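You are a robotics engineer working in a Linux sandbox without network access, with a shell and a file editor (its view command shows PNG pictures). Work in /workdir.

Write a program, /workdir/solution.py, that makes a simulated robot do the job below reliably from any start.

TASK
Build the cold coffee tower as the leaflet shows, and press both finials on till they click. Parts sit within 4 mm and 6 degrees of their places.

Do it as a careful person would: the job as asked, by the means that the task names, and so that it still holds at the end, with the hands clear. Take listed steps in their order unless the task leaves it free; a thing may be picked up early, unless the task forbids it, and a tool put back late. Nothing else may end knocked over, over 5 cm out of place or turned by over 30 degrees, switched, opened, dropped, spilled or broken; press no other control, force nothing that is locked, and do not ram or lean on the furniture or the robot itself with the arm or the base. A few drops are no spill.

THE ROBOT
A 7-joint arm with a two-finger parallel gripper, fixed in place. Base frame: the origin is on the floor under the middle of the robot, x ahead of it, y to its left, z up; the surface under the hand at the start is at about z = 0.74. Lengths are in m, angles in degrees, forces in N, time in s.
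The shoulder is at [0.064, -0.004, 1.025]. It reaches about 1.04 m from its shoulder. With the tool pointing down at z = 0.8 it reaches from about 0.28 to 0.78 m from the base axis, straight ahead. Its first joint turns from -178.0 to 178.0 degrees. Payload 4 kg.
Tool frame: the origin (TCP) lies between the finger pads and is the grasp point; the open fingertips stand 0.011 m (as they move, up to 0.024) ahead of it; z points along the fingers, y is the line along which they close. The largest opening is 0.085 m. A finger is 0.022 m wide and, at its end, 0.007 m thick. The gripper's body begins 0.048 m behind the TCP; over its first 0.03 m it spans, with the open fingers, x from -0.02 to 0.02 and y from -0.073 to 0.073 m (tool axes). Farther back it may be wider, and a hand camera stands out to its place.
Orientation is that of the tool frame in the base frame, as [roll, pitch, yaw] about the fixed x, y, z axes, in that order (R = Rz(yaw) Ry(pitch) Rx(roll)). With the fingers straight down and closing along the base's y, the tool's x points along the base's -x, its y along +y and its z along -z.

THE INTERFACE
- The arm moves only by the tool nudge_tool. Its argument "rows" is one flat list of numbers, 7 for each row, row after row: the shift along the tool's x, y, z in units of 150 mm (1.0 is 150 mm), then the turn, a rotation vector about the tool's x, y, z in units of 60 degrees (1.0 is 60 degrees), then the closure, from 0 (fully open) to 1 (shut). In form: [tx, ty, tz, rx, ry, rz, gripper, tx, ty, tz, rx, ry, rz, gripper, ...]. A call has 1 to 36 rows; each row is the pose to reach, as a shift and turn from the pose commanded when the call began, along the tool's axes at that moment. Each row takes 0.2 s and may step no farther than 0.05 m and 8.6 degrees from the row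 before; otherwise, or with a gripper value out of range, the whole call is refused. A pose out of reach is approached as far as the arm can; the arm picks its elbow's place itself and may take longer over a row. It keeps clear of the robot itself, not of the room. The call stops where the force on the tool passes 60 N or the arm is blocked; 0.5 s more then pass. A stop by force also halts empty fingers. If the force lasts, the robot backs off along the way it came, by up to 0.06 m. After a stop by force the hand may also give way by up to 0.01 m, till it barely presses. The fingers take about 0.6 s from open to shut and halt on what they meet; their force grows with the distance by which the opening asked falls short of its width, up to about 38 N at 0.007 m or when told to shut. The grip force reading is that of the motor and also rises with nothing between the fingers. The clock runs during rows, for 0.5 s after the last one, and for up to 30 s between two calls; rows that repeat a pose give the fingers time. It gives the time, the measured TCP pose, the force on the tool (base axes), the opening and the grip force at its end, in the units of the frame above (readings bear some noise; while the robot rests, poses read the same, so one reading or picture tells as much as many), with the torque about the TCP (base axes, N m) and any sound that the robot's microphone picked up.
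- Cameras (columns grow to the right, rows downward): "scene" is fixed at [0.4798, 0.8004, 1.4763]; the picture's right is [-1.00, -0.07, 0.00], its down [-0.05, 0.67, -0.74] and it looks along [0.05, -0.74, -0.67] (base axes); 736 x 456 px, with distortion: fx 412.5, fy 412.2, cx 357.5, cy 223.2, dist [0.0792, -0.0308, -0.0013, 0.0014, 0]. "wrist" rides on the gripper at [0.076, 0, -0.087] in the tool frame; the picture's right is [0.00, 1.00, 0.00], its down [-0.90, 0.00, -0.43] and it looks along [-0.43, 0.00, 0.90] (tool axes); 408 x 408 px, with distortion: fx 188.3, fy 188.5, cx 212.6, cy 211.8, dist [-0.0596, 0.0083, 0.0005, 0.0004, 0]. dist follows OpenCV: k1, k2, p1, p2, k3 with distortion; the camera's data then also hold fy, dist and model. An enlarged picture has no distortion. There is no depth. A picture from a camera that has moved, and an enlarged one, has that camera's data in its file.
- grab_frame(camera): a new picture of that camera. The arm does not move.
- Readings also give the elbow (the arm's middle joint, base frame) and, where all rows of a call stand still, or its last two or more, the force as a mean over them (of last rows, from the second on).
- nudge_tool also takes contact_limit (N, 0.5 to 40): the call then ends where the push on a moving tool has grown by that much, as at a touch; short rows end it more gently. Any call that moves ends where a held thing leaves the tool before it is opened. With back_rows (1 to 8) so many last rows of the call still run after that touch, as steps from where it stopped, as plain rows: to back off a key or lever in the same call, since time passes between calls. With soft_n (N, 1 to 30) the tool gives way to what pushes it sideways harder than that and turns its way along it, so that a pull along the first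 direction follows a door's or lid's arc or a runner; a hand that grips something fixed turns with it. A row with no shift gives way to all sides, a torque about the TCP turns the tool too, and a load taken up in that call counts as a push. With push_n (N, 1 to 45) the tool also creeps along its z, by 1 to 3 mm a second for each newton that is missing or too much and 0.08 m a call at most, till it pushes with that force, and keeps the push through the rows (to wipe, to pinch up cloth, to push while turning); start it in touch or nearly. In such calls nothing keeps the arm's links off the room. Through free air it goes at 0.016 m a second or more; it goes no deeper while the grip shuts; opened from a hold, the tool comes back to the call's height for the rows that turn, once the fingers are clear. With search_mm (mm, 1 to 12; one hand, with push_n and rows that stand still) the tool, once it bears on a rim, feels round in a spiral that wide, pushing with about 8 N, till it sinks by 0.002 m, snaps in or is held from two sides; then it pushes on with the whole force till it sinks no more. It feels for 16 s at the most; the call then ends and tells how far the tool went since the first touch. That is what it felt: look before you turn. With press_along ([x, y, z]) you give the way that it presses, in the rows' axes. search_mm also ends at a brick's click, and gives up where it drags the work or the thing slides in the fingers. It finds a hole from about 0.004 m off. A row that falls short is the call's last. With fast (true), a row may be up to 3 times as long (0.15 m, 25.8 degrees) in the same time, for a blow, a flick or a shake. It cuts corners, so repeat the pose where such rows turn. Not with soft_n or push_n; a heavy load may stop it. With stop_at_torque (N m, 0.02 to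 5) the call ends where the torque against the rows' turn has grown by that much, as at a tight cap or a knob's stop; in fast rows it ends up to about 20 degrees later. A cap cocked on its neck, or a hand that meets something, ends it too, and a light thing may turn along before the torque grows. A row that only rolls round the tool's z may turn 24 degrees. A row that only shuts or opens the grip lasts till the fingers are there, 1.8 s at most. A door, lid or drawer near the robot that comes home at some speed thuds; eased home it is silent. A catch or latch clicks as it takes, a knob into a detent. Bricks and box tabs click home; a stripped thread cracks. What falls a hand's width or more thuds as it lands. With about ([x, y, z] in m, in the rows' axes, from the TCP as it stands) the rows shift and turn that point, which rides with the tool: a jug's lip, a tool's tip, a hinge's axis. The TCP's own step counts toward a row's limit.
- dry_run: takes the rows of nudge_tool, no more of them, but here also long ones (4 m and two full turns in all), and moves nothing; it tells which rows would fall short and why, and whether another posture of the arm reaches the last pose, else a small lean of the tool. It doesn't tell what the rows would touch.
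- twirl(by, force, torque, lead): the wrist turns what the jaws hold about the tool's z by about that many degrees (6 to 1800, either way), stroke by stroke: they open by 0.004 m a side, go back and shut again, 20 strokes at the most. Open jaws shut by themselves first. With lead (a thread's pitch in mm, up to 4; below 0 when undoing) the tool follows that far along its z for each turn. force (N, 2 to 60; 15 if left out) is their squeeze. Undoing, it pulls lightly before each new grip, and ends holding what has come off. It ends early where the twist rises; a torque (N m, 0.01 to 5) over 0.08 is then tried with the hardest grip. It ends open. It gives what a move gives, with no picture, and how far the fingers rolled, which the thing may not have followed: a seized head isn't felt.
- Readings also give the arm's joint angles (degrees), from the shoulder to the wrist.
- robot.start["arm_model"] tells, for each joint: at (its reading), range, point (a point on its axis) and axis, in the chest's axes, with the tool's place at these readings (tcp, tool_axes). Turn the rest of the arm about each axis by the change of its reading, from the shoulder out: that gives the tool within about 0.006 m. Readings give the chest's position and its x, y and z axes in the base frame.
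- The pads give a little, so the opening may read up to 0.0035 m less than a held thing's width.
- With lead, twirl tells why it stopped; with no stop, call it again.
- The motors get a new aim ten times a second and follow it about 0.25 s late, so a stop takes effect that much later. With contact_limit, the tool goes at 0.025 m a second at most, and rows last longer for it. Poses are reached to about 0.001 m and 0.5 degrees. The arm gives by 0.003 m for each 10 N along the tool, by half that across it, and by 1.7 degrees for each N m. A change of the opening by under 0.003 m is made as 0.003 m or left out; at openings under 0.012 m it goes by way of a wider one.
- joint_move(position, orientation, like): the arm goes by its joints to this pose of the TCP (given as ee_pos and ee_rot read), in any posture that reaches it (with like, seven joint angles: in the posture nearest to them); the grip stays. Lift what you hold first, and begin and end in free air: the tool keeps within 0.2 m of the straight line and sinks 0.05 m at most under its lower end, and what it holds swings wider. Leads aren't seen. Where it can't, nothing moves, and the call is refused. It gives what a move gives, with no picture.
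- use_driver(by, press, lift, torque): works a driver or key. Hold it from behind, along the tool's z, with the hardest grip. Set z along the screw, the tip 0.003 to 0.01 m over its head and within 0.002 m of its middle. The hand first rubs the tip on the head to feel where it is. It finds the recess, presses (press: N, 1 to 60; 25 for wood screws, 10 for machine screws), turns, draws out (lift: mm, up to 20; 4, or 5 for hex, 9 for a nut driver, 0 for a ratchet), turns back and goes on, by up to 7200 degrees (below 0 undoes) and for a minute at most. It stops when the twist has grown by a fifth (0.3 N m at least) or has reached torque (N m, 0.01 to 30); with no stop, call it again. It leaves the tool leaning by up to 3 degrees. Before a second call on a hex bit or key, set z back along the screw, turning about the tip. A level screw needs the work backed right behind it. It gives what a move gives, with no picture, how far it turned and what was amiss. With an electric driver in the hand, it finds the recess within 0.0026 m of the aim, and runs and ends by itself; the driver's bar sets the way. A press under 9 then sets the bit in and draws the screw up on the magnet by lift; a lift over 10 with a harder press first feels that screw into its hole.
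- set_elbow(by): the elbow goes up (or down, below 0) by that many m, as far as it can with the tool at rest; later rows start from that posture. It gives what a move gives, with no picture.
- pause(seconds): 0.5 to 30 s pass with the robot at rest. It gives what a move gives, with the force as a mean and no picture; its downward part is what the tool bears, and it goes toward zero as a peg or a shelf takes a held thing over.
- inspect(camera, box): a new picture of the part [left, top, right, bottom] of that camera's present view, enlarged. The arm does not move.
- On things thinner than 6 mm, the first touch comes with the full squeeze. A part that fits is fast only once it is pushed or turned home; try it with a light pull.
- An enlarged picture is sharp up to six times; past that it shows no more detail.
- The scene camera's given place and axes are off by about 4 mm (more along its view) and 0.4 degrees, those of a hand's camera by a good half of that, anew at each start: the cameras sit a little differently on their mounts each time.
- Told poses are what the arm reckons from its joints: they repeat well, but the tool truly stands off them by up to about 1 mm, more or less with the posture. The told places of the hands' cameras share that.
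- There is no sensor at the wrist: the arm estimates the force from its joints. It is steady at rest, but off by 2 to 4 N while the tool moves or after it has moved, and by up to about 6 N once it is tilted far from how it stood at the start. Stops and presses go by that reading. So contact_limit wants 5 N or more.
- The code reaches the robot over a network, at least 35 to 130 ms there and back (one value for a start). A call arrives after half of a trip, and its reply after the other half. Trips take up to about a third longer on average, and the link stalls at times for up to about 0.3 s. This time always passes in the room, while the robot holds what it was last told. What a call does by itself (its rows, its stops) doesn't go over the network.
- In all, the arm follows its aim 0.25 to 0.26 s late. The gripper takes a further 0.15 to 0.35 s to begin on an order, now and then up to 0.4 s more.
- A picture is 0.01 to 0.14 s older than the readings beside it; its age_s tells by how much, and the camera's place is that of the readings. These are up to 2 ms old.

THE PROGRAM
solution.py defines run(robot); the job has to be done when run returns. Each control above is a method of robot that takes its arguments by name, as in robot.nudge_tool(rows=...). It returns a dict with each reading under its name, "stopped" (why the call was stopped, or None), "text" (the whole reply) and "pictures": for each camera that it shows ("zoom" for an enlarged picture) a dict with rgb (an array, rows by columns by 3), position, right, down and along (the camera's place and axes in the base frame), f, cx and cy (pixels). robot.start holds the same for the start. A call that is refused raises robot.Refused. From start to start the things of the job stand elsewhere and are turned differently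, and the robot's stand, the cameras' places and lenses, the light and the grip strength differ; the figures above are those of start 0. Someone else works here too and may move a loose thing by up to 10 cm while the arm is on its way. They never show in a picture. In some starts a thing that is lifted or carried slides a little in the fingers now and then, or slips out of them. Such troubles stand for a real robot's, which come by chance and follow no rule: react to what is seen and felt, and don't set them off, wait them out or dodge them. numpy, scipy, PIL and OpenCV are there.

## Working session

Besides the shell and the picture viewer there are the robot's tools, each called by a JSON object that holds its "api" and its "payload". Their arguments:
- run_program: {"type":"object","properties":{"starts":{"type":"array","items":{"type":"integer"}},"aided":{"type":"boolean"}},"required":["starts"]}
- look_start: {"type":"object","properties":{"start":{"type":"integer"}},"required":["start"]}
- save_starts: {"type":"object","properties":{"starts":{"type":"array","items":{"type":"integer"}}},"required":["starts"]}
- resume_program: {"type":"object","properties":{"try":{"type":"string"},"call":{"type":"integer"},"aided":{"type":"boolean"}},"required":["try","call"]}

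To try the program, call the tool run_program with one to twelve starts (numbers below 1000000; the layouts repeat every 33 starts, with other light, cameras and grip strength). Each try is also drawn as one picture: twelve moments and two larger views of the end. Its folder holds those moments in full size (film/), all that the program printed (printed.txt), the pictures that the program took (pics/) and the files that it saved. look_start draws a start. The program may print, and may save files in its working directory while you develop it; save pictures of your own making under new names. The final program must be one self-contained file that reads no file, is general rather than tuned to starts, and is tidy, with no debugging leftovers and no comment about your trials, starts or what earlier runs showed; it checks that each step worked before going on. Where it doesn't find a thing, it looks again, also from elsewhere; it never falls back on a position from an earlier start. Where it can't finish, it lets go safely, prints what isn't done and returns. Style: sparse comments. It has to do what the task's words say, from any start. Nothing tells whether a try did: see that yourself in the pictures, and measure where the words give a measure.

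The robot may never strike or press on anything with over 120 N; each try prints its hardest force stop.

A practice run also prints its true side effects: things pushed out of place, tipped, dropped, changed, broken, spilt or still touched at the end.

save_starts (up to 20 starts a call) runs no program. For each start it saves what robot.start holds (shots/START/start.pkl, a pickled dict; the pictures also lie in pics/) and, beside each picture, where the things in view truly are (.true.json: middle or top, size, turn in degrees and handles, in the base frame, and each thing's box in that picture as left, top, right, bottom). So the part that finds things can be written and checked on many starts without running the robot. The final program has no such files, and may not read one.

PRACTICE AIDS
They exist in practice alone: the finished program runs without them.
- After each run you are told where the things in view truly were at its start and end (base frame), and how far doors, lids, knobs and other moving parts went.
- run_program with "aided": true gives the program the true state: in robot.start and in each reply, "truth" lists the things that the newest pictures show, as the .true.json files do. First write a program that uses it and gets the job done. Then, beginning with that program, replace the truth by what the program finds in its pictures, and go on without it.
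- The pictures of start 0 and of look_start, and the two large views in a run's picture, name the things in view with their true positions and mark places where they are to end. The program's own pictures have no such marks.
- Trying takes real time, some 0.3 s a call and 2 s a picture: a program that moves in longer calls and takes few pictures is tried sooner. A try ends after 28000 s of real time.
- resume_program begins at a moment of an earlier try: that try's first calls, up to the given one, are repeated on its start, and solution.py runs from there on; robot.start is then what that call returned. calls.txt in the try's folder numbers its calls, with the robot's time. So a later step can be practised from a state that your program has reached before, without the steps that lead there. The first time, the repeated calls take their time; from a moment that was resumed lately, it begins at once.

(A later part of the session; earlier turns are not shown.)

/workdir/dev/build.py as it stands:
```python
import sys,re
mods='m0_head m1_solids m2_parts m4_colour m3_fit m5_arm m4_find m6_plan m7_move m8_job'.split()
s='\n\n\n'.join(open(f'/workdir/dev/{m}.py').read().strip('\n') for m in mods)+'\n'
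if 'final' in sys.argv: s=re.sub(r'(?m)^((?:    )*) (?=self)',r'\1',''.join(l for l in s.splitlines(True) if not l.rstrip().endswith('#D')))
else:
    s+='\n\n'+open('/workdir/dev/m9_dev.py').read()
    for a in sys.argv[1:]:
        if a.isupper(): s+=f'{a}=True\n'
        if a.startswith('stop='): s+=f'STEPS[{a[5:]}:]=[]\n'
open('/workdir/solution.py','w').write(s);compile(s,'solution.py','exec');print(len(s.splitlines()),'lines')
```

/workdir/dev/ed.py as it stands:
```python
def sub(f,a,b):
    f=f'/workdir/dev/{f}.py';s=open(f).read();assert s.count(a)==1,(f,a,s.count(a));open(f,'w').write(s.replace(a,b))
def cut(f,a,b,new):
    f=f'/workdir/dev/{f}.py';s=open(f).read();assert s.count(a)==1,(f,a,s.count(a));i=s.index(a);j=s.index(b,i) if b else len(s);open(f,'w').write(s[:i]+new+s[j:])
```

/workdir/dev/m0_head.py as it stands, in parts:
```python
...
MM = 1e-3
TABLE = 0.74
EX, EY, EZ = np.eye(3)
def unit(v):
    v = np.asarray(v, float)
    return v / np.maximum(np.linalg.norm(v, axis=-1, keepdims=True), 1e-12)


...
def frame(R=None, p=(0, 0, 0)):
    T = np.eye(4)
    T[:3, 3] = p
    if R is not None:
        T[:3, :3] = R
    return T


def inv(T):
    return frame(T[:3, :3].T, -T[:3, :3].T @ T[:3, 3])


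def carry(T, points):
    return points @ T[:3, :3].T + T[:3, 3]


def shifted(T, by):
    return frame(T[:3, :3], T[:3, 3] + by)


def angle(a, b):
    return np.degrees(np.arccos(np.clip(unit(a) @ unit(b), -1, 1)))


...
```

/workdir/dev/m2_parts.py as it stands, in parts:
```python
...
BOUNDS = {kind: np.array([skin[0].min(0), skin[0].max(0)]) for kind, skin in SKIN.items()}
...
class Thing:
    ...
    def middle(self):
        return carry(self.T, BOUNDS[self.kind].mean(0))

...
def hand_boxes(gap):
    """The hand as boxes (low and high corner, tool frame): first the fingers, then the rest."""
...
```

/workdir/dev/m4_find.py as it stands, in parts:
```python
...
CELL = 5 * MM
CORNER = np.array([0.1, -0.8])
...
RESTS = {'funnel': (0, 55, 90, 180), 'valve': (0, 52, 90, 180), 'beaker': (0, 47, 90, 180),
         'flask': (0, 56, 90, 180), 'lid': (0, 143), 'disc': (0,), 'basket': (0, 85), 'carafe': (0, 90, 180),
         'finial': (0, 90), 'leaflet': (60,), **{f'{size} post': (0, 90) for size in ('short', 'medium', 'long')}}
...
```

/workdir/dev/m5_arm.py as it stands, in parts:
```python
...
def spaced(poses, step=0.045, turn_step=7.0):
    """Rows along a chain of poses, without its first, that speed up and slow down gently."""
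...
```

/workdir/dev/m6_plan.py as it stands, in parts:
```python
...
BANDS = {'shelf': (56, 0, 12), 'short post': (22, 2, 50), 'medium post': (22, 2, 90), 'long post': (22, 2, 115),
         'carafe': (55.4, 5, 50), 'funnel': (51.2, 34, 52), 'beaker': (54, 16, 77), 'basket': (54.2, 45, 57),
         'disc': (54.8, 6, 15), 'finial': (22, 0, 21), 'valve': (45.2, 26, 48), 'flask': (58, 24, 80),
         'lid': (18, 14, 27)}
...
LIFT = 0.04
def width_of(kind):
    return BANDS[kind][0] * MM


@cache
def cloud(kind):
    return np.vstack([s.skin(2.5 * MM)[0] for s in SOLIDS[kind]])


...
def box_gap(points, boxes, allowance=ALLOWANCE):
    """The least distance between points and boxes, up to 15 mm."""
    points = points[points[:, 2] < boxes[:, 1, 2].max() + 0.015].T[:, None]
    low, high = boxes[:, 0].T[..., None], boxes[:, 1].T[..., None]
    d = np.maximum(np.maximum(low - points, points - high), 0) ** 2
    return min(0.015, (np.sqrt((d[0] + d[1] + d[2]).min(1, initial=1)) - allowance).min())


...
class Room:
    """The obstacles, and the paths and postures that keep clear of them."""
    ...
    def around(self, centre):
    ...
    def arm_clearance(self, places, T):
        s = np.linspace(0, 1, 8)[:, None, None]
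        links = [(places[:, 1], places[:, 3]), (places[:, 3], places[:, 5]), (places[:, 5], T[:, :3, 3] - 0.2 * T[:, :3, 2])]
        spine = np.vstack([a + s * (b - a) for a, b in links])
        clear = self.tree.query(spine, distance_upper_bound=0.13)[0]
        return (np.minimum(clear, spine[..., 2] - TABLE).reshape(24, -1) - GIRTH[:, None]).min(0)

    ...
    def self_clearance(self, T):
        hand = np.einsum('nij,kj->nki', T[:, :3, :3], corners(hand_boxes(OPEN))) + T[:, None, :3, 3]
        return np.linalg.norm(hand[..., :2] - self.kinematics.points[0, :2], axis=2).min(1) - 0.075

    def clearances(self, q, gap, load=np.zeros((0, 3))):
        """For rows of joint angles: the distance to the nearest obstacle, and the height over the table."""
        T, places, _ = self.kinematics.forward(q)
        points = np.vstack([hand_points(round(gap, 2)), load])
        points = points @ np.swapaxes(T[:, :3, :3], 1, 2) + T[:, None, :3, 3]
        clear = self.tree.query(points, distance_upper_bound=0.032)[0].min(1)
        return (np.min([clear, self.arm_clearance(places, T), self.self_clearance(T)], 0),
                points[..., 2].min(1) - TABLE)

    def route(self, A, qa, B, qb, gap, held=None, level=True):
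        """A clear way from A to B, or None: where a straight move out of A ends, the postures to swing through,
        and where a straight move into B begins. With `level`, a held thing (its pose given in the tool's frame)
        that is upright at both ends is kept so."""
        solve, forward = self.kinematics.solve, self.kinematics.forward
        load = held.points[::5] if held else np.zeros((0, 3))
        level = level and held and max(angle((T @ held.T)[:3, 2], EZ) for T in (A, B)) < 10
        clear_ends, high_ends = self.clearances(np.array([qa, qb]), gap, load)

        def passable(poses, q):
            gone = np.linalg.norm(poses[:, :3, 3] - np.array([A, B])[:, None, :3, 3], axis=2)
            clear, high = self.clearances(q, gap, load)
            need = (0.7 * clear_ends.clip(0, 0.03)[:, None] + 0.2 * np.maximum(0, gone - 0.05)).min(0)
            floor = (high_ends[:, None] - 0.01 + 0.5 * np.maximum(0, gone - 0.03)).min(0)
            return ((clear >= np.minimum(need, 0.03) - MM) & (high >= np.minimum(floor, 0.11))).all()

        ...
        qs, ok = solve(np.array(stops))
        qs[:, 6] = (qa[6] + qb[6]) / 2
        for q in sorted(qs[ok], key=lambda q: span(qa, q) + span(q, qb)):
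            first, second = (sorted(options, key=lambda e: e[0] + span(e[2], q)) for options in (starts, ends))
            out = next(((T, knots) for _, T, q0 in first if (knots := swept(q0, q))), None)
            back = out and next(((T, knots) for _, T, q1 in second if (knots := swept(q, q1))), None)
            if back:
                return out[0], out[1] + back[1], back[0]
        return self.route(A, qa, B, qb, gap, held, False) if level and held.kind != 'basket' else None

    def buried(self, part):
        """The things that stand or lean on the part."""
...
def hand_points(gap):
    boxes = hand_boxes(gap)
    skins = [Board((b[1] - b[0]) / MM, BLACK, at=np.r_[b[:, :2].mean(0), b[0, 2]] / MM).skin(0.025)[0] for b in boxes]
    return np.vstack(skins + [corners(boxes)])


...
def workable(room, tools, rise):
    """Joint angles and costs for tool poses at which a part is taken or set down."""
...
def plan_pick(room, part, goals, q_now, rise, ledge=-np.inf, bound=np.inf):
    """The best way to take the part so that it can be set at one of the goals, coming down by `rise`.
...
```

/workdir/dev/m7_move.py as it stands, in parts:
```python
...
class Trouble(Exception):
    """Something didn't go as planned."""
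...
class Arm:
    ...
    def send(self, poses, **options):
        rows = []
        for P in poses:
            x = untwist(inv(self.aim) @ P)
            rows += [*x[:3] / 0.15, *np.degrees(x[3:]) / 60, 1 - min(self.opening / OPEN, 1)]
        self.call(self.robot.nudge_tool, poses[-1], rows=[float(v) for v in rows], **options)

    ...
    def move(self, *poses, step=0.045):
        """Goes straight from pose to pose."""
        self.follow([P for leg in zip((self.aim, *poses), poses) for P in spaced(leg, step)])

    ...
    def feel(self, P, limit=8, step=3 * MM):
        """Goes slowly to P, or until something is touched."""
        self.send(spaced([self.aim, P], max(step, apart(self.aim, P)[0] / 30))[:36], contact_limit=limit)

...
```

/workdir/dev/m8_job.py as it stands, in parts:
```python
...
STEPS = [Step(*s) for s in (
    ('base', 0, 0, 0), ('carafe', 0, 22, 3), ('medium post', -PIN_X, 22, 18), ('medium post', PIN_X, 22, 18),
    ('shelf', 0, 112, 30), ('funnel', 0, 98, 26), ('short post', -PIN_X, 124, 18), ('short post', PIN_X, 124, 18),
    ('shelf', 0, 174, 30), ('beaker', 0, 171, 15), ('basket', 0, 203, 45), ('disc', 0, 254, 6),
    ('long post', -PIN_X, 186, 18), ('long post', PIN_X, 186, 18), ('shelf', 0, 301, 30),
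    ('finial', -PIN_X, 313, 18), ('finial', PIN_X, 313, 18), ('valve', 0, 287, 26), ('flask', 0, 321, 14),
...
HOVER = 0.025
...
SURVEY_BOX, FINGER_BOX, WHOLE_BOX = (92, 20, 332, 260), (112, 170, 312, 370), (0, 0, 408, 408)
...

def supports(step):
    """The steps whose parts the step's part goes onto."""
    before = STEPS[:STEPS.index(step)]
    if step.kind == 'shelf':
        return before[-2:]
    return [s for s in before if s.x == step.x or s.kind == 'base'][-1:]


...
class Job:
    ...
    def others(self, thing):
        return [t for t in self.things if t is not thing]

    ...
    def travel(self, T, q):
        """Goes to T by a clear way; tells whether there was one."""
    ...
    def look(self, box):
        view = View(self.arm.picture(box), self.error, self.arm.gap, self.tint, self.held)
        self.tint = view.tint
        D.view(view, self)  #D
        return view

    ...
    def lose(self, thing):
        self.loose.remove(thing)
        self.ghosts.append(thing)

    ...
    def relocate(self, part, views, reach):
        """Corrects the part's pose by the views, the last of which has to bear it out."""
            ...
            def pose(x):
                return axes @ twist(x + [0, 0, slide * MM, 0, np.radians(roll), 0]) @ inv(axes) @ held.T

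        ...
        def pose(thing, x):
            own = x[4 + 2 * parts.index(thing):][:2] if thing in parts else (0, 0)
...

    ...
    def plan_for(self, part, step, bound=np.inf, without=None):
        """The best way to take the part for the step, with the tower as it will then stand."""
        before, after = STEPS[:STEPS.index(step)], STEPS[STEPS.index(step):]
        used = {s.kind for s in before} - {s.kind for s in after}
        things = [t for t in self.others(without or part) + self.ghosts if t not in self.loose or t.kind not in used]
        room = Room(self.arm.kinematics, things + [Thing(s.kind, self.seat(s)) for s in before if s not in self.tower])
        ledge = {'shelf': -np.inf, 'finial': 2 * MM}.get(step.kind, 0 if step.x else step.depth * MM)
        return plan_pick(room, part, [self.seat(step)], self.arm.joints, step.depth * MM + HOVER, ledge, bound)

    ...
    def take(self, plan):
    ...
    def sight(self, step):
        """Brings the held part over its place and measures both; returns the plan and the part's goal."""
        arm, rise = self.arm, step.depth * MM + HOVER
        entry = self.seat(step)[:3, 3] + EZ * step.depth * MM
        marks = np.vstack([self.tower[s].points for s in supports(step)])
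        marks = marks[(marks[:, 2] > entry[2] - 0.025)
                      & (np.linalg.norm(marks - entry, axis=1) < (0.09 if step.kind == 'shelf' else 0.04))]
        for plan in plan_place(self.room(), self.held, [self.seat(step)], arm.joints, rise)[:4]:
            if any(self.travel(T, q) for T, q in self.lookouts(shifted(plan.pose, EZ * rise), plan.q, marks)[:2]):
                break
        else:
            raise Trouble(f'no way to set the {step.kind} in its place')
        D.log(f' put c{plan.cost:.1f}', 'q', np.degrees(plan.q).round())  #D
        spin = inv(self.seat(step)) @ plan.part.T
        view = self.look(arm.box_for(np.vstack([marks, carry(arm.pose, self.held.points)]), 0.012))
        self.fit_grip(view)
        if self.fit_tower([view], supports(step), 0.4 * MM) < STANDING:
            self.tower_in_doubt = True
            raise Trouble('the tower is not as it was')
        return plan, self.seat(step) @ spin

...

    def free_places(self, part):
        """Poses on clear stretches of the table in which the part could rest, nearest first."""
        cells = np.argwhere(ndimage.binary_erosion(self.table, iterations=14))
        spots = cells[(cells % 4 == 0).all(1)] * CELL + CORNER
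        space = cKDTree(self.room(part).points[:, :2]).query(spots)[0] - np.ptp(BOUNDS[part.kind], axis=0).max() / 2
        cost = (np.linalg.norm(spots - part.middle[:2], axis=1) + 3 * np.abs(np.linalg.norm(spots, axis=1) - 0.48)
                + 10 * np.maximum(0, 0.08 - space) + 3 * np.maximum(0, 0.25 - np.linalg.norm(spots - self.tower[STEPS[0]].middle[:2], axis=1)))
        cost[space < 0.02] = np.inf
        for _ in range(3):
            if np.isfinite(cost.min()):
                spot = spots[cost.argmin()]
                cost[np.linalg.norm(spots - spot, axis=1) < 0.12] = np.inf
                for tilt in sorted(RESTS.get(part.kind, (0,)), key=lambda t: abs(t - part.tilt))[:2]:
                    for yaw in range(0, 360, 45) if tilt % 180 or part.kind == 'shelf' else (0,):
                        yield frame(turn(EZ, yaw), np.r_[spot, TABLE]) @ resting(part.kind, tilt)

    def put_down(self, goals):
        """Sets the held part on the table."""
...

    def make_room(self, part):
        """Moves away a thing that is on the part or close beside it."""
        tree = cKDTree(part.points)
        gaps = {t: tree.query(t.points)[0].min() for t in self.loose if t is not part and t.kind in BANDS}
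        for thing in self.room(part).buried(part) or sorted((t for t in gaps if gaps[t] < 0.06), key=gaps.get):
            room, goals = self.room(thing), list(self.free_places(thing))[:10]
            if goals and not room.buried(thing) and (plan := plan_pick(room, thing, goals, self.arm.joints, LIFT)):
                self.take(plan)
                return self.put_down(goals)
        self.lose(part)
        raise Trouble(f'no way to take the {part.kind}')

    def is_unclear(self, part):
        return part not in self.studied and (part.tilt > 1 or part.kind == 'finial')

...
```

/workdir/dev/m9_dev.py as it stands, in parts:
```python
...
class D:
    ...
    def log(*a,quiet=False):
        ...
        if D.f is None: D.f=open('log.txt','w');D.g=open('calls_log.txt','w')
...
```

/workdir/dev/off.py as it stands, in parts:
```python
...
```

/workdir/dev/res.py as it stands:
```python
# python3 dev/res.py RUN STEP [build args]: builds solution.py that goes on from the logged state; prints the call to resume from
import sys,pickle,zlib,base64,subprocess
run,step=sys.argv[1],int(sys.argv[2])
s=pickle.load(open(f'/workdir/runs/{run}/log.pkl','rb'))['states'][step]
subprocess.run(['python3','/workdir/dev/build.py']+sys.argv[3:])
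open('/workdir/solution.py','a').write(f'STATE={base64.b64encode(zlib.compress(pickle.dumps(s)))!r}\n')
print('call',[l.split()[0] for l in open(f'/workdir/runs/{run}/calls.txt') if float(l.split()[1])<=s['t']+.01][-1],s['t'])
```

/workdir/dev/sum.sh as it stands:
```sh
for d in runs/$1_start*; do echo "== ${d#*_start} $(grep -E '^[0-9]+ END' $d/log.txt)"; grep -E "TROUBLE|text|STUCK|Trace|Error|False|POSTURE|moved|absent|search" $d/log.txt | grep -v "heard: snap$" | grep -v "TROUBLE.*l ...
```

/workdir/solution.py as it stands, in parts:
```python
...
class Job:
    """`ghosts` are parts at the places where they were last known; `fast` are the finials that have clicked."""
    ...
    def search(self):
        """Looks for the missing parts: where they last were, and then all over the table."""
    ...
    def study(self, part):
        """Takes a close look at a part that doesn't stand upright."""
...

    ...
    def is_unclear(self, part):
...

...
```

View /workdir/pics/a.png

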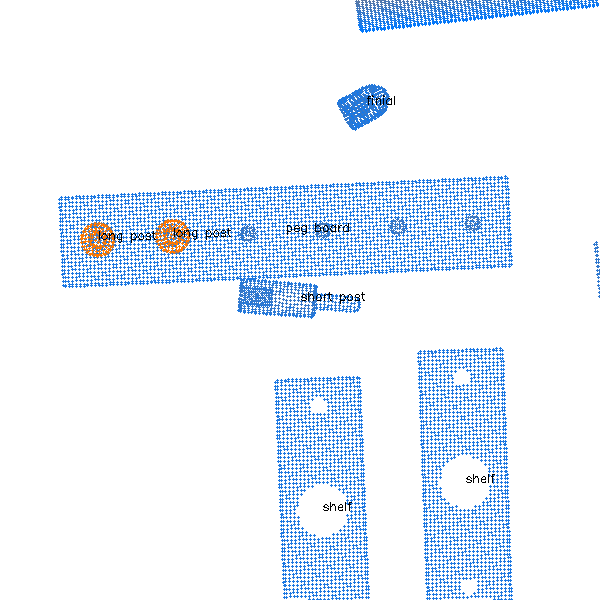

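```bash
cd /workdir/dev; cp -r /workdir/dev /tmp/dev_bak_021 2>/dev/null; cat > /tmp/e1.py <<'E'
from ed import *
# sag and hover
sub('m6_plan','''@cache
def cloud(kind):''','''def sag_of(kind):
    """How far a held part may slide down between the pads and still be held."""
    return np.clip(BANDS[kind][2] - BANDS[kind][1], 10, 35) * MM


@cache
def cloud(kind):''')
cut('m6_plan','    def clearances(self','    def route(','''    def clearances(self, q, gap, load=np.zeros((0, 3)), sag=0):
        """For rows of joint angles: the distance to the nearest obstacle, and the height over the table.
        The load counts too where it would hang after sliding down by `sag`, but may then pass closer."""
        T, places, _ = self.kinematics.forward(q)
        points = np.vstack([hand_points(round(gap, 2)), load])
        points = points @ np.swapaxes(T[:, :3, :3], 1, 2) + T[:, None, :3, 3]
        clear = [self.tree.query(points, distance_upper_bound=0.032)[0].min(1),
                 self.arm_clearance(places, T), self.self_clearance(T)]
        if sag:
            clear.append(self.tree.query(points[:, -len(load):] - EZ * sag, distance_upper_bound=0.018)[0].min(1) + 0.014)
        return np.min(clear, 0), points[..., 2].min(1) - TABLE

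''')
cut('m6_plan','    def route(','        def passable','''    def route(self, A, qa, B, qb, gap, held=None, careful=True):
        """A clear way from A to B, or None: where a straight move out of A ends, the postures to swing through,
        and where a straight move into B begins. Where it can be done, a held thing (its pose given in the tool's
        frame) has room to slide, and is kept upright if it is so at both ends."""
        solve, forward = self.kinematics.solve, self.kinematics.forward
        load = held.points[::5] if held else np.zeros((0, 3))
        sag = sag_of(held.kind) if held and careful else 0
        level = sag and max(angle((T @ held.T)[:3, 2], EZ) for T in (A, B)) < 10
        clear_ends, high_ends = self.clearances(np.array([qa, qb]), gap, load, sag)

''')
sub('m6_plan','clear, high = self.clearances(q, gap, load)\n','clear, high = self.clearances(q, gap, load, sag)\n')
sub('m6_plan',"if level and held.kind != 'basket' else None","if sag and held.kind != 'basket' else None")
sub('m8_job','''def supports(step):''','''def rise_of(step):
    """How high over its place the step's part arrives."""
    return step.depth * MM + sag_of(step.kind) + 0.015


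def supports(step):''')
sub('m8_job','self.arm.joints, step.depth * MM + HOVER, ledge, bound)','self.arm.joints, rise_of(step), ledge, bound)')
sub('m8_job','arm, rise = self.arm, step.depth * MM + HOVER','arm, rise = self.arm, rise_of(step)')
sub('m4_find',"'basket': (0, 85)","'basket': (0, 85, 180)")
# make_room, roll
cut('m8_job','    def free_places(self, part):','        cost[space < 0.02]','''    def free_places(self, part, *shunned):
        """Poses on clear stretches of the table in which the part could rest, nearest first,
        away from the tower and the things shunned."""
        cells = np.argwhere(ndimage.binary_erosion(self.table, iterations=14))
        spots = cells[(cells % 4 == 0).all(1)] * CELL + CORNER
        space = cKDTree(self.room(part).points[:, :2]).query(spots)[0] - np.ptp(BOUNDS[part.kind], axis=0).max() / 2
        cost = (np.linalg.norm(spots - part.middle[:2], axis=1) + 3 * np.abs(np.linalg.norm(spots, axis=1) - 0.48)
                + 10 * np.maximum(0, 0.08 - space))
        for thing in (self.tower[STEPS[0]], *shunned):
            cost += 3 * np.maximum(0, 0.25 - np.linalg.norm(spots - thing.middle[:2], axis=1))
''')
cut('m8_job','    def make_room(self, part):','    def is_unclear','''    def hindrances(self, part):
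        """The nearest loose parts that would have to go before the part can be taken, farthest first."""
        tree = cKDTree(part.points)
        gaps = {t: tree.query(t.points)[0].min() for t in self.others(part) if t in self.loose and t.kind in BANDS}
        near = sorted((t for t in gaps if gaps[t] < 0.12), key=gaps.get)

        def can_take(n):
            room = Room(self.arm.kinematics, [t for t in self.others(part) if t not in near[:n]])
            return plan_pick(room, part, [part.T], self.arm.joints, LIFT)

        return near[:next(filter(can_take, range(1, len(near) + 1)))][::-1] if near and can_take(len(near)) else []

    def roll_free(self, part):
        """Rolls a lying part away from what hems it in, under the shut fingertips; tells whether there was a way."""
        arm, room = self.arm, self.room(part)
        across = unit(np.cross(part.T[:3, 2], EZ))
        way = max((across, -across), key=lambda u: room.tree.query(part.points + u * 0.015)[0].min())
        on_part = frame(p=[0, 0, np.mean(BANDS[part.kind][1:]) * MM])
        for ahead in np.array([-7, -2, 3]) * MM:
            lift = way * ahead + EZ * (width_of(part.kind) / 2 + hand_boxes(0)[0, 1, 2])
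            poses = np.array([frame(np.c_[x, np.cross(-EZ, x), -EZ], (part.T @ on_part)[:3, 3] + lift) for x in (way, -way)])
            q, cost = workable(room, poses, HOVER)
            stroke = way * 2 * (9 * MM - ahead)
            for i in np.argsort(cost)[:np.isfinite(cost).sum()]:
                hover, arm.opening = shifted(poses[i], EZ * 2 * HOVER), 0
                if (min(box_gap(carry(inv(shifted(poses[i], stroke * t)), room.around(part.middle)), hand_boxes(0))
                        for t in (0, 1)) > 1.5 * MM and self.travel(hover, arm.kinematics.solve(hover[None], q[i])[0][0])):
                    self.relocate(part, [self.look(WHOLE_BOX)], 3 * MM)
                    self.lose(part)
                    touch = frame(hover[:3, :3], (part.T @ on_part)[:3, 3] + lift)
                    arm.move(shifted(touch, EZ * 0.012), step=0.02)
                    arm.feel(shifted(touch, -EZ * 4 * MM), 6, 2 * MM)
                    D.log('  roll from', ((arm.pose[:3, 3] - touch[:3, 3]) / MM).round(1), arm.force, arm.stopped and 'touch', ahead)  #D
                    touch[2, 3] = arm.pose[2, 3] - 1.5 * MM
                    arm.send([touch, *spaced([touch, shifted(touch, stroke)], 4 * MM)], contact_limit=20)
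                    D.log('  rolled', ((arm.pose[:3, 3] - touch[:3, 3]) / MM).round(1), arm.force, arm.stopped and 'touch')  #D
                    arm.move(shifted(arm.aim, EZ * 2 * HOVER), step=0.012)
                    return True
        return False

    def make_room(self, part):
        """Moves away a thing that is on the part or in the hand's way, or else rolls the part free."""
        for thing in self.room(part).buried(part) or self.hindrances(part):
            room, goals = self.room(thing), list(self.free_places(thing, part))[:10]
            if goals and not room.buried(thing) and (plan := plan_pick(room, thing, goals, self.arm.joints, LIFT)):
                self.take(plan)
                return self.put_down(goals)
        if part.kind == 'shelf' or abs(part.tilt - 90) > 10 or not self.roll_free(part):
            self.lose(part)
            raise Trouble(f'no way to take the {part.kind}')

''')
E
PYTHONPATH=. python3 /tmp/e1.py; cd ..; export OMP_NUM_THREADS=1 OPENBLAS_NUM_THREADS=1; python3 dev/res.py 021_start41 7; sed -n 128,134p runs/021_start41/calls.txt | cut -c1-80; grep -n " 27[0-4]\.[0-9]* " runs/021_start41/calls.txt | cut -c1-80
```

```text
2081 lines
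call 149 272.5
128 237.2 s nudge_tool
129 238.8 s nudge_tool
130 238.9 s inspect
131 244.7 s joint_move
132 246.1 s nudge_tool
133 246.1 s inspect
134 247.8 s nudge_tool
148:148 270.9 s nudge_tool
149:149 272.5 s nudge_tool
150:150 272.6 s inspect
```

{"api": "resume_program", "payload": {"try": "021_start41", "call": 150, "aided": true}}

```text
start 41: the program ran to its end; ended at 757 s after 272 calls; force stops 0; side effects: none; picture: runs/022_start41/film.png
truly, at the start (base frame, m): tower base middle [0.509, 0.031, 0.76], turned 5.0 degrees; medium post middle [0.608, 0.334, 0.812], turned -87.0 degrees; medium post middle [0.61, 0.284, 0.812], turned -87.0 degrees; tower shelf middle [0.442, 0.189, 0.746], turned 2.0 degrees; short post middle [0.563, 0.3, 0.751], turned 176.0 degrees; short post middle [0.55, 0.139, 0.751], turned 119.0 degrees; tower shelf middle [0.423, 0.284, 0.746], turned 2.0 degrees; long post middle [0.603, 0.434, 0.824], turned -87.0 degrees; long post middle [0.605, 0.384, 0.824], turned -87.0 degrees; tower shelf middle [0.462, 0.379, 0.746], turned 4.0 degrees; small carafe middle [0.445, -0.293, 0.776], turned -163.0 degrees; china funnel middle [0.342, -0.275, 0.766], turned -55.0 degrees; amber beaker middle [0.469, -0.211, 0.767], turned 93.0 degrees; grounds basket middle [0.346, -0.012, 0.768], turned -114.0 degrees; spreader disc middle [0.74, -0.352, 0.748], turned -171.0 degrees; drip valve middle [0.563, -0.463, 0.764], turned 109.0 degrees
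truly, at the end (base frame, m): tower base middle [0.509, 0.031, 0.76], turned 5.0 degrees; medium post middle [0.579, 0.037, 0.822], turned -107.0 degrees; medium post middle [0.439, 0.025, 0.822], turned -155.0 degrees; tower shelf middle [0.509, 0.032, 0.92], turned 5.0 degrees; short post middle [0.579, 0.038, 0.904], turned 60.0 degrees; short post middle [0.439, 0.025, 0.904], turned -112.0 degrees; tower shelf middle [0.509, 0.032, 1.047], turned 5.0 degrees; long post middle [0.579, 0.038, 0.998], turned -122.0 degrees; long post middle [0.439, 0.025, 0.998], turned -143.0 degrees; tower shelf middle [0.508, 0.031, 0.858], turned 5.0 degrees; small carafe middle [0.508, 0.032, 0.798], turned -83.0 degrees; china funnel middle [0.508, 0.032, 0.864], turned 18.0 degrees; amber beaker middle [0.509, 0.032, 0.949], turned 93.0 degrees; grounds basket middle [0.509, 0.033, 0.971], turned -114.0 degrees; spreader disc middle [0.509, 0.032, 1.001], turned 179.0 degrees; drip valve middle [0.51, 0.032, 1.05], turned 115.0 degrees
```

```bash
cd /workdir; head -32 runs/022_start41/log.txt | cut -c1-150; bash dev/sum.sh 022; grep -E "grip|inserted" runs/022_start41/log.txt | cut -c1-130 | tail -30
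```

```text
273 STEP 7 short post real 206 cpu 1
273  seek ['short post'] [0.564 0.3 0.751] 0.06288261171537356
280  found short post [0.564 0.3 0.751] 90 0.37 3.65 0.32 7980
280  take short post c8.6 lean -90 [-5. 20. 51.] q [38. 47. 4. 92. 14. 30. 39.]
288  relocate short post s0.32 [ 0.4 0.4 -0. ] 0.5deg v2 true(-0.8 -0.3 -0.3) tilt 90/90
289  relocate short post s0.39 [-0.5 0.2 -0.3] 0.4deg v3 true(-0.4 -0.5 -0.0) tilt 90/90
307  put c1.2 q [-36. 68. -8. 82. -66. 96. -30.]
307  grip s0.26 best s0.26 (0, 0, 1) (-1.1 0.2 0.3 -0.0 0.0 0.0) v4 true(0.6 -0.9 1.7) tilt 0/0
307  tower (-1.6 1.7 -1.0 -0.0) [ 0.3 -0. ] medi0.25/29 shel0.55/64 funn0.37/75
313  inserted [ 0.4 -0.3 -0.6] [ 2. -0.4 -0.6] None
318  tower (0.1 1.8 -0.7 -0.6) [ 0. -1.1] shor0.50/150 medi0.19/31 shel0.53/186 funn0.26/35
318 STEP 8 shelf real 259 cpu 7
318  take shelf c2.4 lean 0 [ 0. 0. 22.] q [ 26. 40. -0. 110. 0. 29. -24.]
327  relocate shelf s0.54 [ 0.1 0.2 -0. ] 0.1deg v6 true(-0.6 -0.8 0.0) tilt 0/0
328  relocate shelf s0.41 [-0.2 -0. -0. ] 0.0deg v7 true(-0.4 -0.8 0.0) tilt 0/0
340  put c0.2 q [ 4. 25. -0. 96. -0. 59. -0.]
340  grip s0.45 best s0.45 (0, 0, 1) (-0.1 0.0 1.3 -0.0 -0.4 -0.1) v8 true(0.4 -0.6 0.7) tilt 0/0
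340  tower (0.7 -1.0 -0.1 0.1) [ 0. -0. 0. 0.4] shor0.01/39 shor0.28/81 medi0.00/0 shel0.23/16 funn0.59/10 cara0.00/0 base0.26/12
345  inserted [-0.2 0.2 24.5] [-0.1 -0.2 -0.3] touch
347  inserted [ 1.2 -0.3 19.8] [-1. -0.5 0.2] touch
350  put c0.2 q [ 4. 25. -0. 96. -0. 59. 0.]
350  grip s0.14 best s0.37 (0, 0, 1.2) (2.1 -0.0 -0.5 -0.0 -7.4 0.1) v9 true(-0.3 -0.1 1.6) tilt 7/7
350  tower (0.2 -2.5 -0.3 0.6) [ 0.1 -0.4 0.4 0.4] shor0.24/46 shor0.30/82 medi0.00/0 shel0.24/17 funn0.68/10 cara0.00/0 base0.48/13
357  inserted [-0.2 -0.1 -1. ] [-1.8 -0.3 2.1] None
361  tower (0.4 0.3 -1.1 0.2) [0.1 0.5] shel0.53/229 funn0.15/23 shel0.00/0 shor0.34/36 shor0.22/27 medi0.00/0
361 STEP 9 beaker real 315 cpu 10
361  seek ['beaker'] [ 0.469 -0.21 0.767] 0.07418651895221781
366  found beaker [ 0.469 -0.21 0.766] 90 0.29 3.37 0.61 15869
366  take beaker c3.6 lean -78 [ 7. 6. 71.] q [-48. 42. -6. 109. -27. 35. 67.]
374  relocate beaker s0.19 [-0.4 1. -0.1] 1.0deg v13 true(0.7 -1.6 -0.0) tilt 90/90
376  relocate beaker s0.17 [ 0.3 -0.3 -0.7] 0.9deg v14 true(0.4 -1.3 0.6) tilt 90/91
391  put c0.6 q [-35. 51. -4. 90. -56. 97. -35.]
== 41 757 END 20 2 real 842 cpu 54
307  grip s0.26 best s0.26 (0, 0, 1) (-1.1 0.2 0.3 -0.0 0.0 0.0) v4 true(0.6 -0.9 1.7) tilt 0/0
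313  inserted [ 0.4 -0.3 -0.6] [ 2. -0.4 -0.6] None
340  grip s0.45 best s0.45 (0, 0, 1) (-0.1 0.0 1.3 -0.0 -0.4 -0.1) v8 true(0.4 -0.6 0.7) tilt 0/0
345  inserted [-0.2 0.2 24.5] [-0.1 -0.2 -0.3] touch
347  inserted [ 1.2 -0.3 19.8] [-1. -0.5 0.2] touch
350  grip s0.14 best s0.37 (0, 0, 1.2) (2.1 -0.0 -0.5 -0.0 -7.4 0.1) v9 true(-0.3 -0.1 1.6) tilt 7/7
357  inserted [-0.2 -0.1 -1. ] [-1.8 -0.3 2.1] None
391  grip s0.21 best s0.21 (0, 0, 1) (-0.1 0.1 1.1 -0.2 -0.1 0.8) v15 true(0.5 -1.3 1.5) tilt 1/1
397  inserted [-0. -0.2 -0.4] [-0.5 -1.2 -1.7] None
426  grip s0.28 best s0.28 (0, 0, 1) (-0.0 0.4 1.2 0.1 0.2 -0.0) v19 true(0.4 0.2 0.7) tilt 0/0
434  inserted [-0.1 0.2 -0.8] [-1.2 0.4 1.5] touch
458  grip s0.35 best s0.35 (0, 0, 1) (0.0 -0.1 2.2 -0.0 0.1 0.0) v23 true(0.2 -0.1 0.6) tilt 1/0
464  inserted [ 0.2 -0.7 -1.5] [-0.9 0. 3.6] None
486  grip s0.32 best s0.32 (0, 0, 1) (0.1 -0.1 0.7 -0.3 -0.1 -0.0) v27 true(-0.5 -0.7 0.7) tilt 0/0
492  inserted [ 0.5 0.2 -0.7] [-2. -0.3 3.3] None
511  grip s0.35 best s0.35 (0, 0, 1) (-0.2 0.1 0.6 0.2 -0.4 -0.1) v31 true(-0.2 -0.3 1.0) tilt 0/1
516  inserted [ 0.6 -0.1 -0.6] [-0.6 -0.4 2.4] None
543  grip s0.42 best s0.42 (0, 0, 1) (-0.2 0.0 1.7 -0.0 -0.1 0.2) v35 true(-0.1 -0.7 1.5) tilt 0/0
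550  inserted [ 0.2 0.4 -0.9] [-3.4 -2.5 1.9] None
595  grip s0.24 best s0.24 (0, 0, 1) (-0.9 -0.1 0.1 -0.0 -0.1 0.1) v43
601  inserted [ 0.2 -0.9 1.2] [-3.7 -1. 4.2] touch
635  grip s0.30 best s0.30 (0, 0, 1) (0.5 0.0 0.2 -0.0 -0.3 0.0) v47
640  inserted [-0.1 0.4 1.7] [-0.7 -0.1 3.3] None
666  grip s0.51 best s0.51 (0, 0, 1) (-2.2 0.1 1.6 0.1 0.6 -0.0) v51 true(-0.0 -0.1 0.8) tilt 0/1
673  inserted [ 0.5 -0.2 -2. ] [-4.3 0.6 0.1] None
699  grip s0.27 best s0.27 (0, 0, 1) (-0.4 -0.0 2.4 -0.1 -0.4 -0.0) v55
705  inserted [ 0.1 -0.1 -1.8] [-2.8 0.1 2.1] None
736  grip s0.34 best s0.34 (0, 0, 1) (0.4 -0.0 1.0 -0.1 -0.4 0.0) v59
741  inserted [-0.2 -0.1 -1.8] [-0.7 0.4 -1.6] None
```

```bash
cd /workdir; export OMP_NUM_THREADS=1 OPENBLAS_NUM_THREADS=1; python3 dev/res.py 021_start41 7; cat >> solution.py <<'E'
def build(self):
    for kind in ('short post','short post','finial','beaker','flask'):
        part=[t for t in self.loose if t.kind==kind][0]
        if self.is_unclear(part): self.study(part)
        part=[t for t in self.loose if t.kind==kind][-1]
        if abs(part.tilt-90)>10: continue
        D.log('ROLL',kind,part.middle.round(4),self.roll_free(part))
        self.search()
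Job.build=build
E
```

```text
2081 lines
call 149 272.5
```

{"api": "resume_program", "payload": {"try": "021_start41", "call": 150, "aided": true}}

```text
start 41: the program ran to its end; ended at 458 s after 111 calls; force stops 0; side effects: tower finial1 on the floor; picture: runs/023_start41/film.png
truly, at the start (base frame, m): tower base middle [0.509, 0.031, 0.76], turned 5.0 degrees; medium post middle [0.608, 0.334, 0.812], turned -87.0 degrees; medium post middle [0.61, 0.284, 0.812], turned -87.0 degrees; tower shelf middle [0.442, 0.189, 0.746], turned 2.0 degrees; short post middle [0.563, 0.3, 0.751], turned 176.0 degrees; short post middle [0.55, 0.139, 0.751], turned 119.0 degrees; tower shelf middle [0.423, 0.284, 0.746], turned 2.0 degrees; long post middle [0.603, 0.434, 0.824], turned -87.0 degrees; long post middle [0.605, 0.384, 0.824], turned -87.0 degrees; tower shelf middle [0.462, 0.379, 0.746], turned 4.0 degrees; small carafe middle [0.445, -0.293, 0.776], turned -163.0 degrees; china funnel middle [0.342, -0.275, 0.766], turned -55.0 degrees; amber beaker middle [0.469, -0.211, 0.767], turned 93.0 degrees; grounds basket middle [0.346, -0.012, 0.768], turned -114.0 degrees; spreader disc middle [0.74, -0.352, 0.748], turned -171.0 degrees; drip valve middle [0.563, -0.463, 0.764], turned 109.0 degrees
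truly, at the end (base frame, m): tower base middle [0.509, 0.031, 0.76], turned 5.0 degrees; medium post middle [0.578, 0.037, 0.822], turned -107.0 degrees; medium post middle [0.439, 0.025, 0.822], turned -155.0 degrees; tower shelf middle [0.442, 0.189, 0.746], turned 2.0 degrees; short post middle [0.529, 0.302, 0.751], turned -4.0 degrees; short post middle [0.439, 0.025, 0.904], turned -111.0 degrees; tower shelf middle [0.423, 0.284, 0.746], turned 2.0 degrees; long post middle [0.603, 0.434, 0.824], turned -87.0 degrees; long post middle [0.605, 0.384, 0.824], turned -87.0 degrees; tower shelf middle [0.509, 0.031, 0.858], turned 5.0 degrees; small carafe middle [0.508, 0.032, 0.798], turned -83.0 degrees; china funnel middle [0.509, 0.032, 0.864], turned 17.0 degrees; amber beaker middle [0.468, -0.192, 0.767], turned -87.0 degrees; grounds basket middle [0.346, -0.012, 0.768], turned -114.0 degrees; spreader disc middle [0.74, -0.352, 0.748], turned -171.0 degrees; drip valve middle [0.563, -0.463, 0.764], turned 109.0 degrees
```

```bash
cd /workdir; cat runs/023_start41/log.txt | cut -c1-150
```

```text
273  seek ['short post'] [0.564 0.3 0.751] 0.06288261171537356
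280  found short post [0.564 0.3 0.75 ] 90 0.39 3.67 0.31 7766
291  relocate short post s0.33 [-0.4 0.1 -0. ] 1.2deg v2 true(-0.3 0.1 0.0) tilt 90/91
296  roll from [ 0.8 0.1 -1.1] [-2.3 -2. 5. ] None -0.007
299  rolled [-31.2 2.3 1.6] [ 0.8 -2.3 2.9] None
301 ROLL short post [0.5637 0.2999 0.751 ] True
301  seek ['short post'] [0.563 0.3 0.76 ] 0.16
306  found short post [0.547 0.301 0.75 ] 90 0.34 3.52 0.42 1062
306  seek ['short post'] [0.547 0.301 0.751] 0.06288261171537356
312  found short post [0.547 0.301 0.751] 89 0.36 3.55 0.37 7687
318  relocate short post s0.29 [-0.7 0.3 -0. ] 1.5deg v7 true(0.2 -0.4 -0.4) tilt 90/90
323  roll from [ 0.1 0. -1.6] [-2.2 -1.7 4.6] None -0.007
326  rolled [-31.8 2.1 1.9] [1. 0.5 3.5] None
328 ROLL short post [0.5466 0.3011 0.7515] True
328  seek ['short post'] [0.546 0.301 0.76 ] 0.16
333  found short post [0.529 0.303 0.751] 90 0.3 3.57 0.38 1058
333  seek ['finial'] [0.283 0.345 0.751] 0.04188991520156012
340  found finial [0.283 0.345 0.75 ] 90 0.34 3.42 0.11 7037
344  relocate finial s0.36 [ 0.2 0.8 -0. ] 0.7deg v12
349  roll from [-0. -0.7 -1.6] [-0.5 -1.6 1.9] touch -0.007
352  rolled [-17.9 27.8 1.9] [ 1.4 -2.7 4.6] None
354  text: heard: thud, thud, thud, thud
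354 ROLL finial [0.2827 0.3453 0.751 ] True
354  seek ['finial'] [0.283 0.346 0.76 ] 0.16
363  search all ['finial']
389  seek ['beaker', 'finial'] [ 0.469 -0.21 0.767] 0.07418651895221781
400  found beaker [ 0.469 -0.21 0.766] 90 0.27 3.35 0.63 15976
414  relocate beaker s0.23 [-0. 0.6 -0.1] 0.1deg v30 true(0.2 -1.2 0.0) tilt 90/90
418  roll from [ 0.6 -0.2 -1.4] [-1.9 0.6 6.9] None -0.007
421  rolled [-0.9 31.8 2.4] [-3.9 -3.2 6.4] None
423 ROLL beaker [ 0.4688 -0.2104 0.767 ] True
423  seek ['beaker', 'finial'] [ 0.469 -0.21 0.76 ] 0.16
428  found beaker [ 0.468 -0.191 0.766] 90 0.25 3.64 0.42 3199
428  search all ['finial']
458  found finial [0.504 0.007 0.775] 0 0.16 1.06 1.37 217
458 END 7 0 real 239 cpu 28
```

```bash
cd /workdir; export OMP_NUM_THREADS=1 OPENBLAS_NUM_THREADS=1; ls runs/023_start41/film; grep -E "^3(4[4-9]|5[0-4]) " runs/023_start41/calls_log.txt | cut -c1-200; S=0.7 C=3 python3 dev/rv.py 023_start41 11 12 13p
```

```text
00_272s.png
01_290s.png
02_306s.png
03_323s.png
04_340s.png
05_359s.png
06_359s.png
07_379s.png
08_400s.png
09_421s.png
10_444s.png
11_458s.png
344  call 0 rows err (0.4 0.4 -0.2 0.2 0.0 0.0) F [ 0.9 0.2 -0.6] gap 0.0 q [ 56. 30. -0. 110. 0. 40. 68.] [0.291 0.343 0.836]
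344  view 12
344  relocate finial s0.36 [ 0.2 0.8 -0. ] 0.7deg v12
344  presence finial s0.36 g3.1 n137 v12
346  call 5 rows err (-0.2 -0.3 0.7 0.2 0.0 0.0) F [-0.8 -2.3 0.8] gap 0.0 q [ 56. 35. -0. 112. 0. 34. 68.] [0.291 0.343 0.798]
349  text: stopped in row 11: the force on the tool changed by as much as was asked; the commanded pose now lies on the row's line, as far along as the tool got
349  call 11 rows 6 err (-0.6 -0.4 -2.4 -0.2 0.1 0.0) F [-0.5 -1.6 1.9] gap 0.0 q [ 55. 36. -1. 112. 0. 31. 68.] [0.291 0.342 0.785]
349  roll from [-0. -0.7 -1.6] [-0.5 -1.6 1.9] touch -0.007
352  call 12 rows 20 err (1.1 0.7 -1.9 0.1 -0.0 -0.1) F [ 1.4 -2.7 4.6] gap 0.0 q [ 60. 38. -0. 109. 0. 33. 64.] [0.273 0.371 0.785]
352  rolled [-17.9 27.8 1.9] [ 1.4 -2.7 4.6] None
354  text: heard: thud, thud, thud, thud
354  call 7 rows err (0.5 1.2 -0.5 0.1 0.0 0.0) F [-1. -1.8 -0.5] gap 0.0 q [ 59. 32. -1. 107. 1. 41. 64.] [0.274 0.371 0.834]
354 ROLL finial [0.2827 0.3453 0.751 ] True
354  seek ['finial'] [0.283 0.346 0.76 ] 0.16
```

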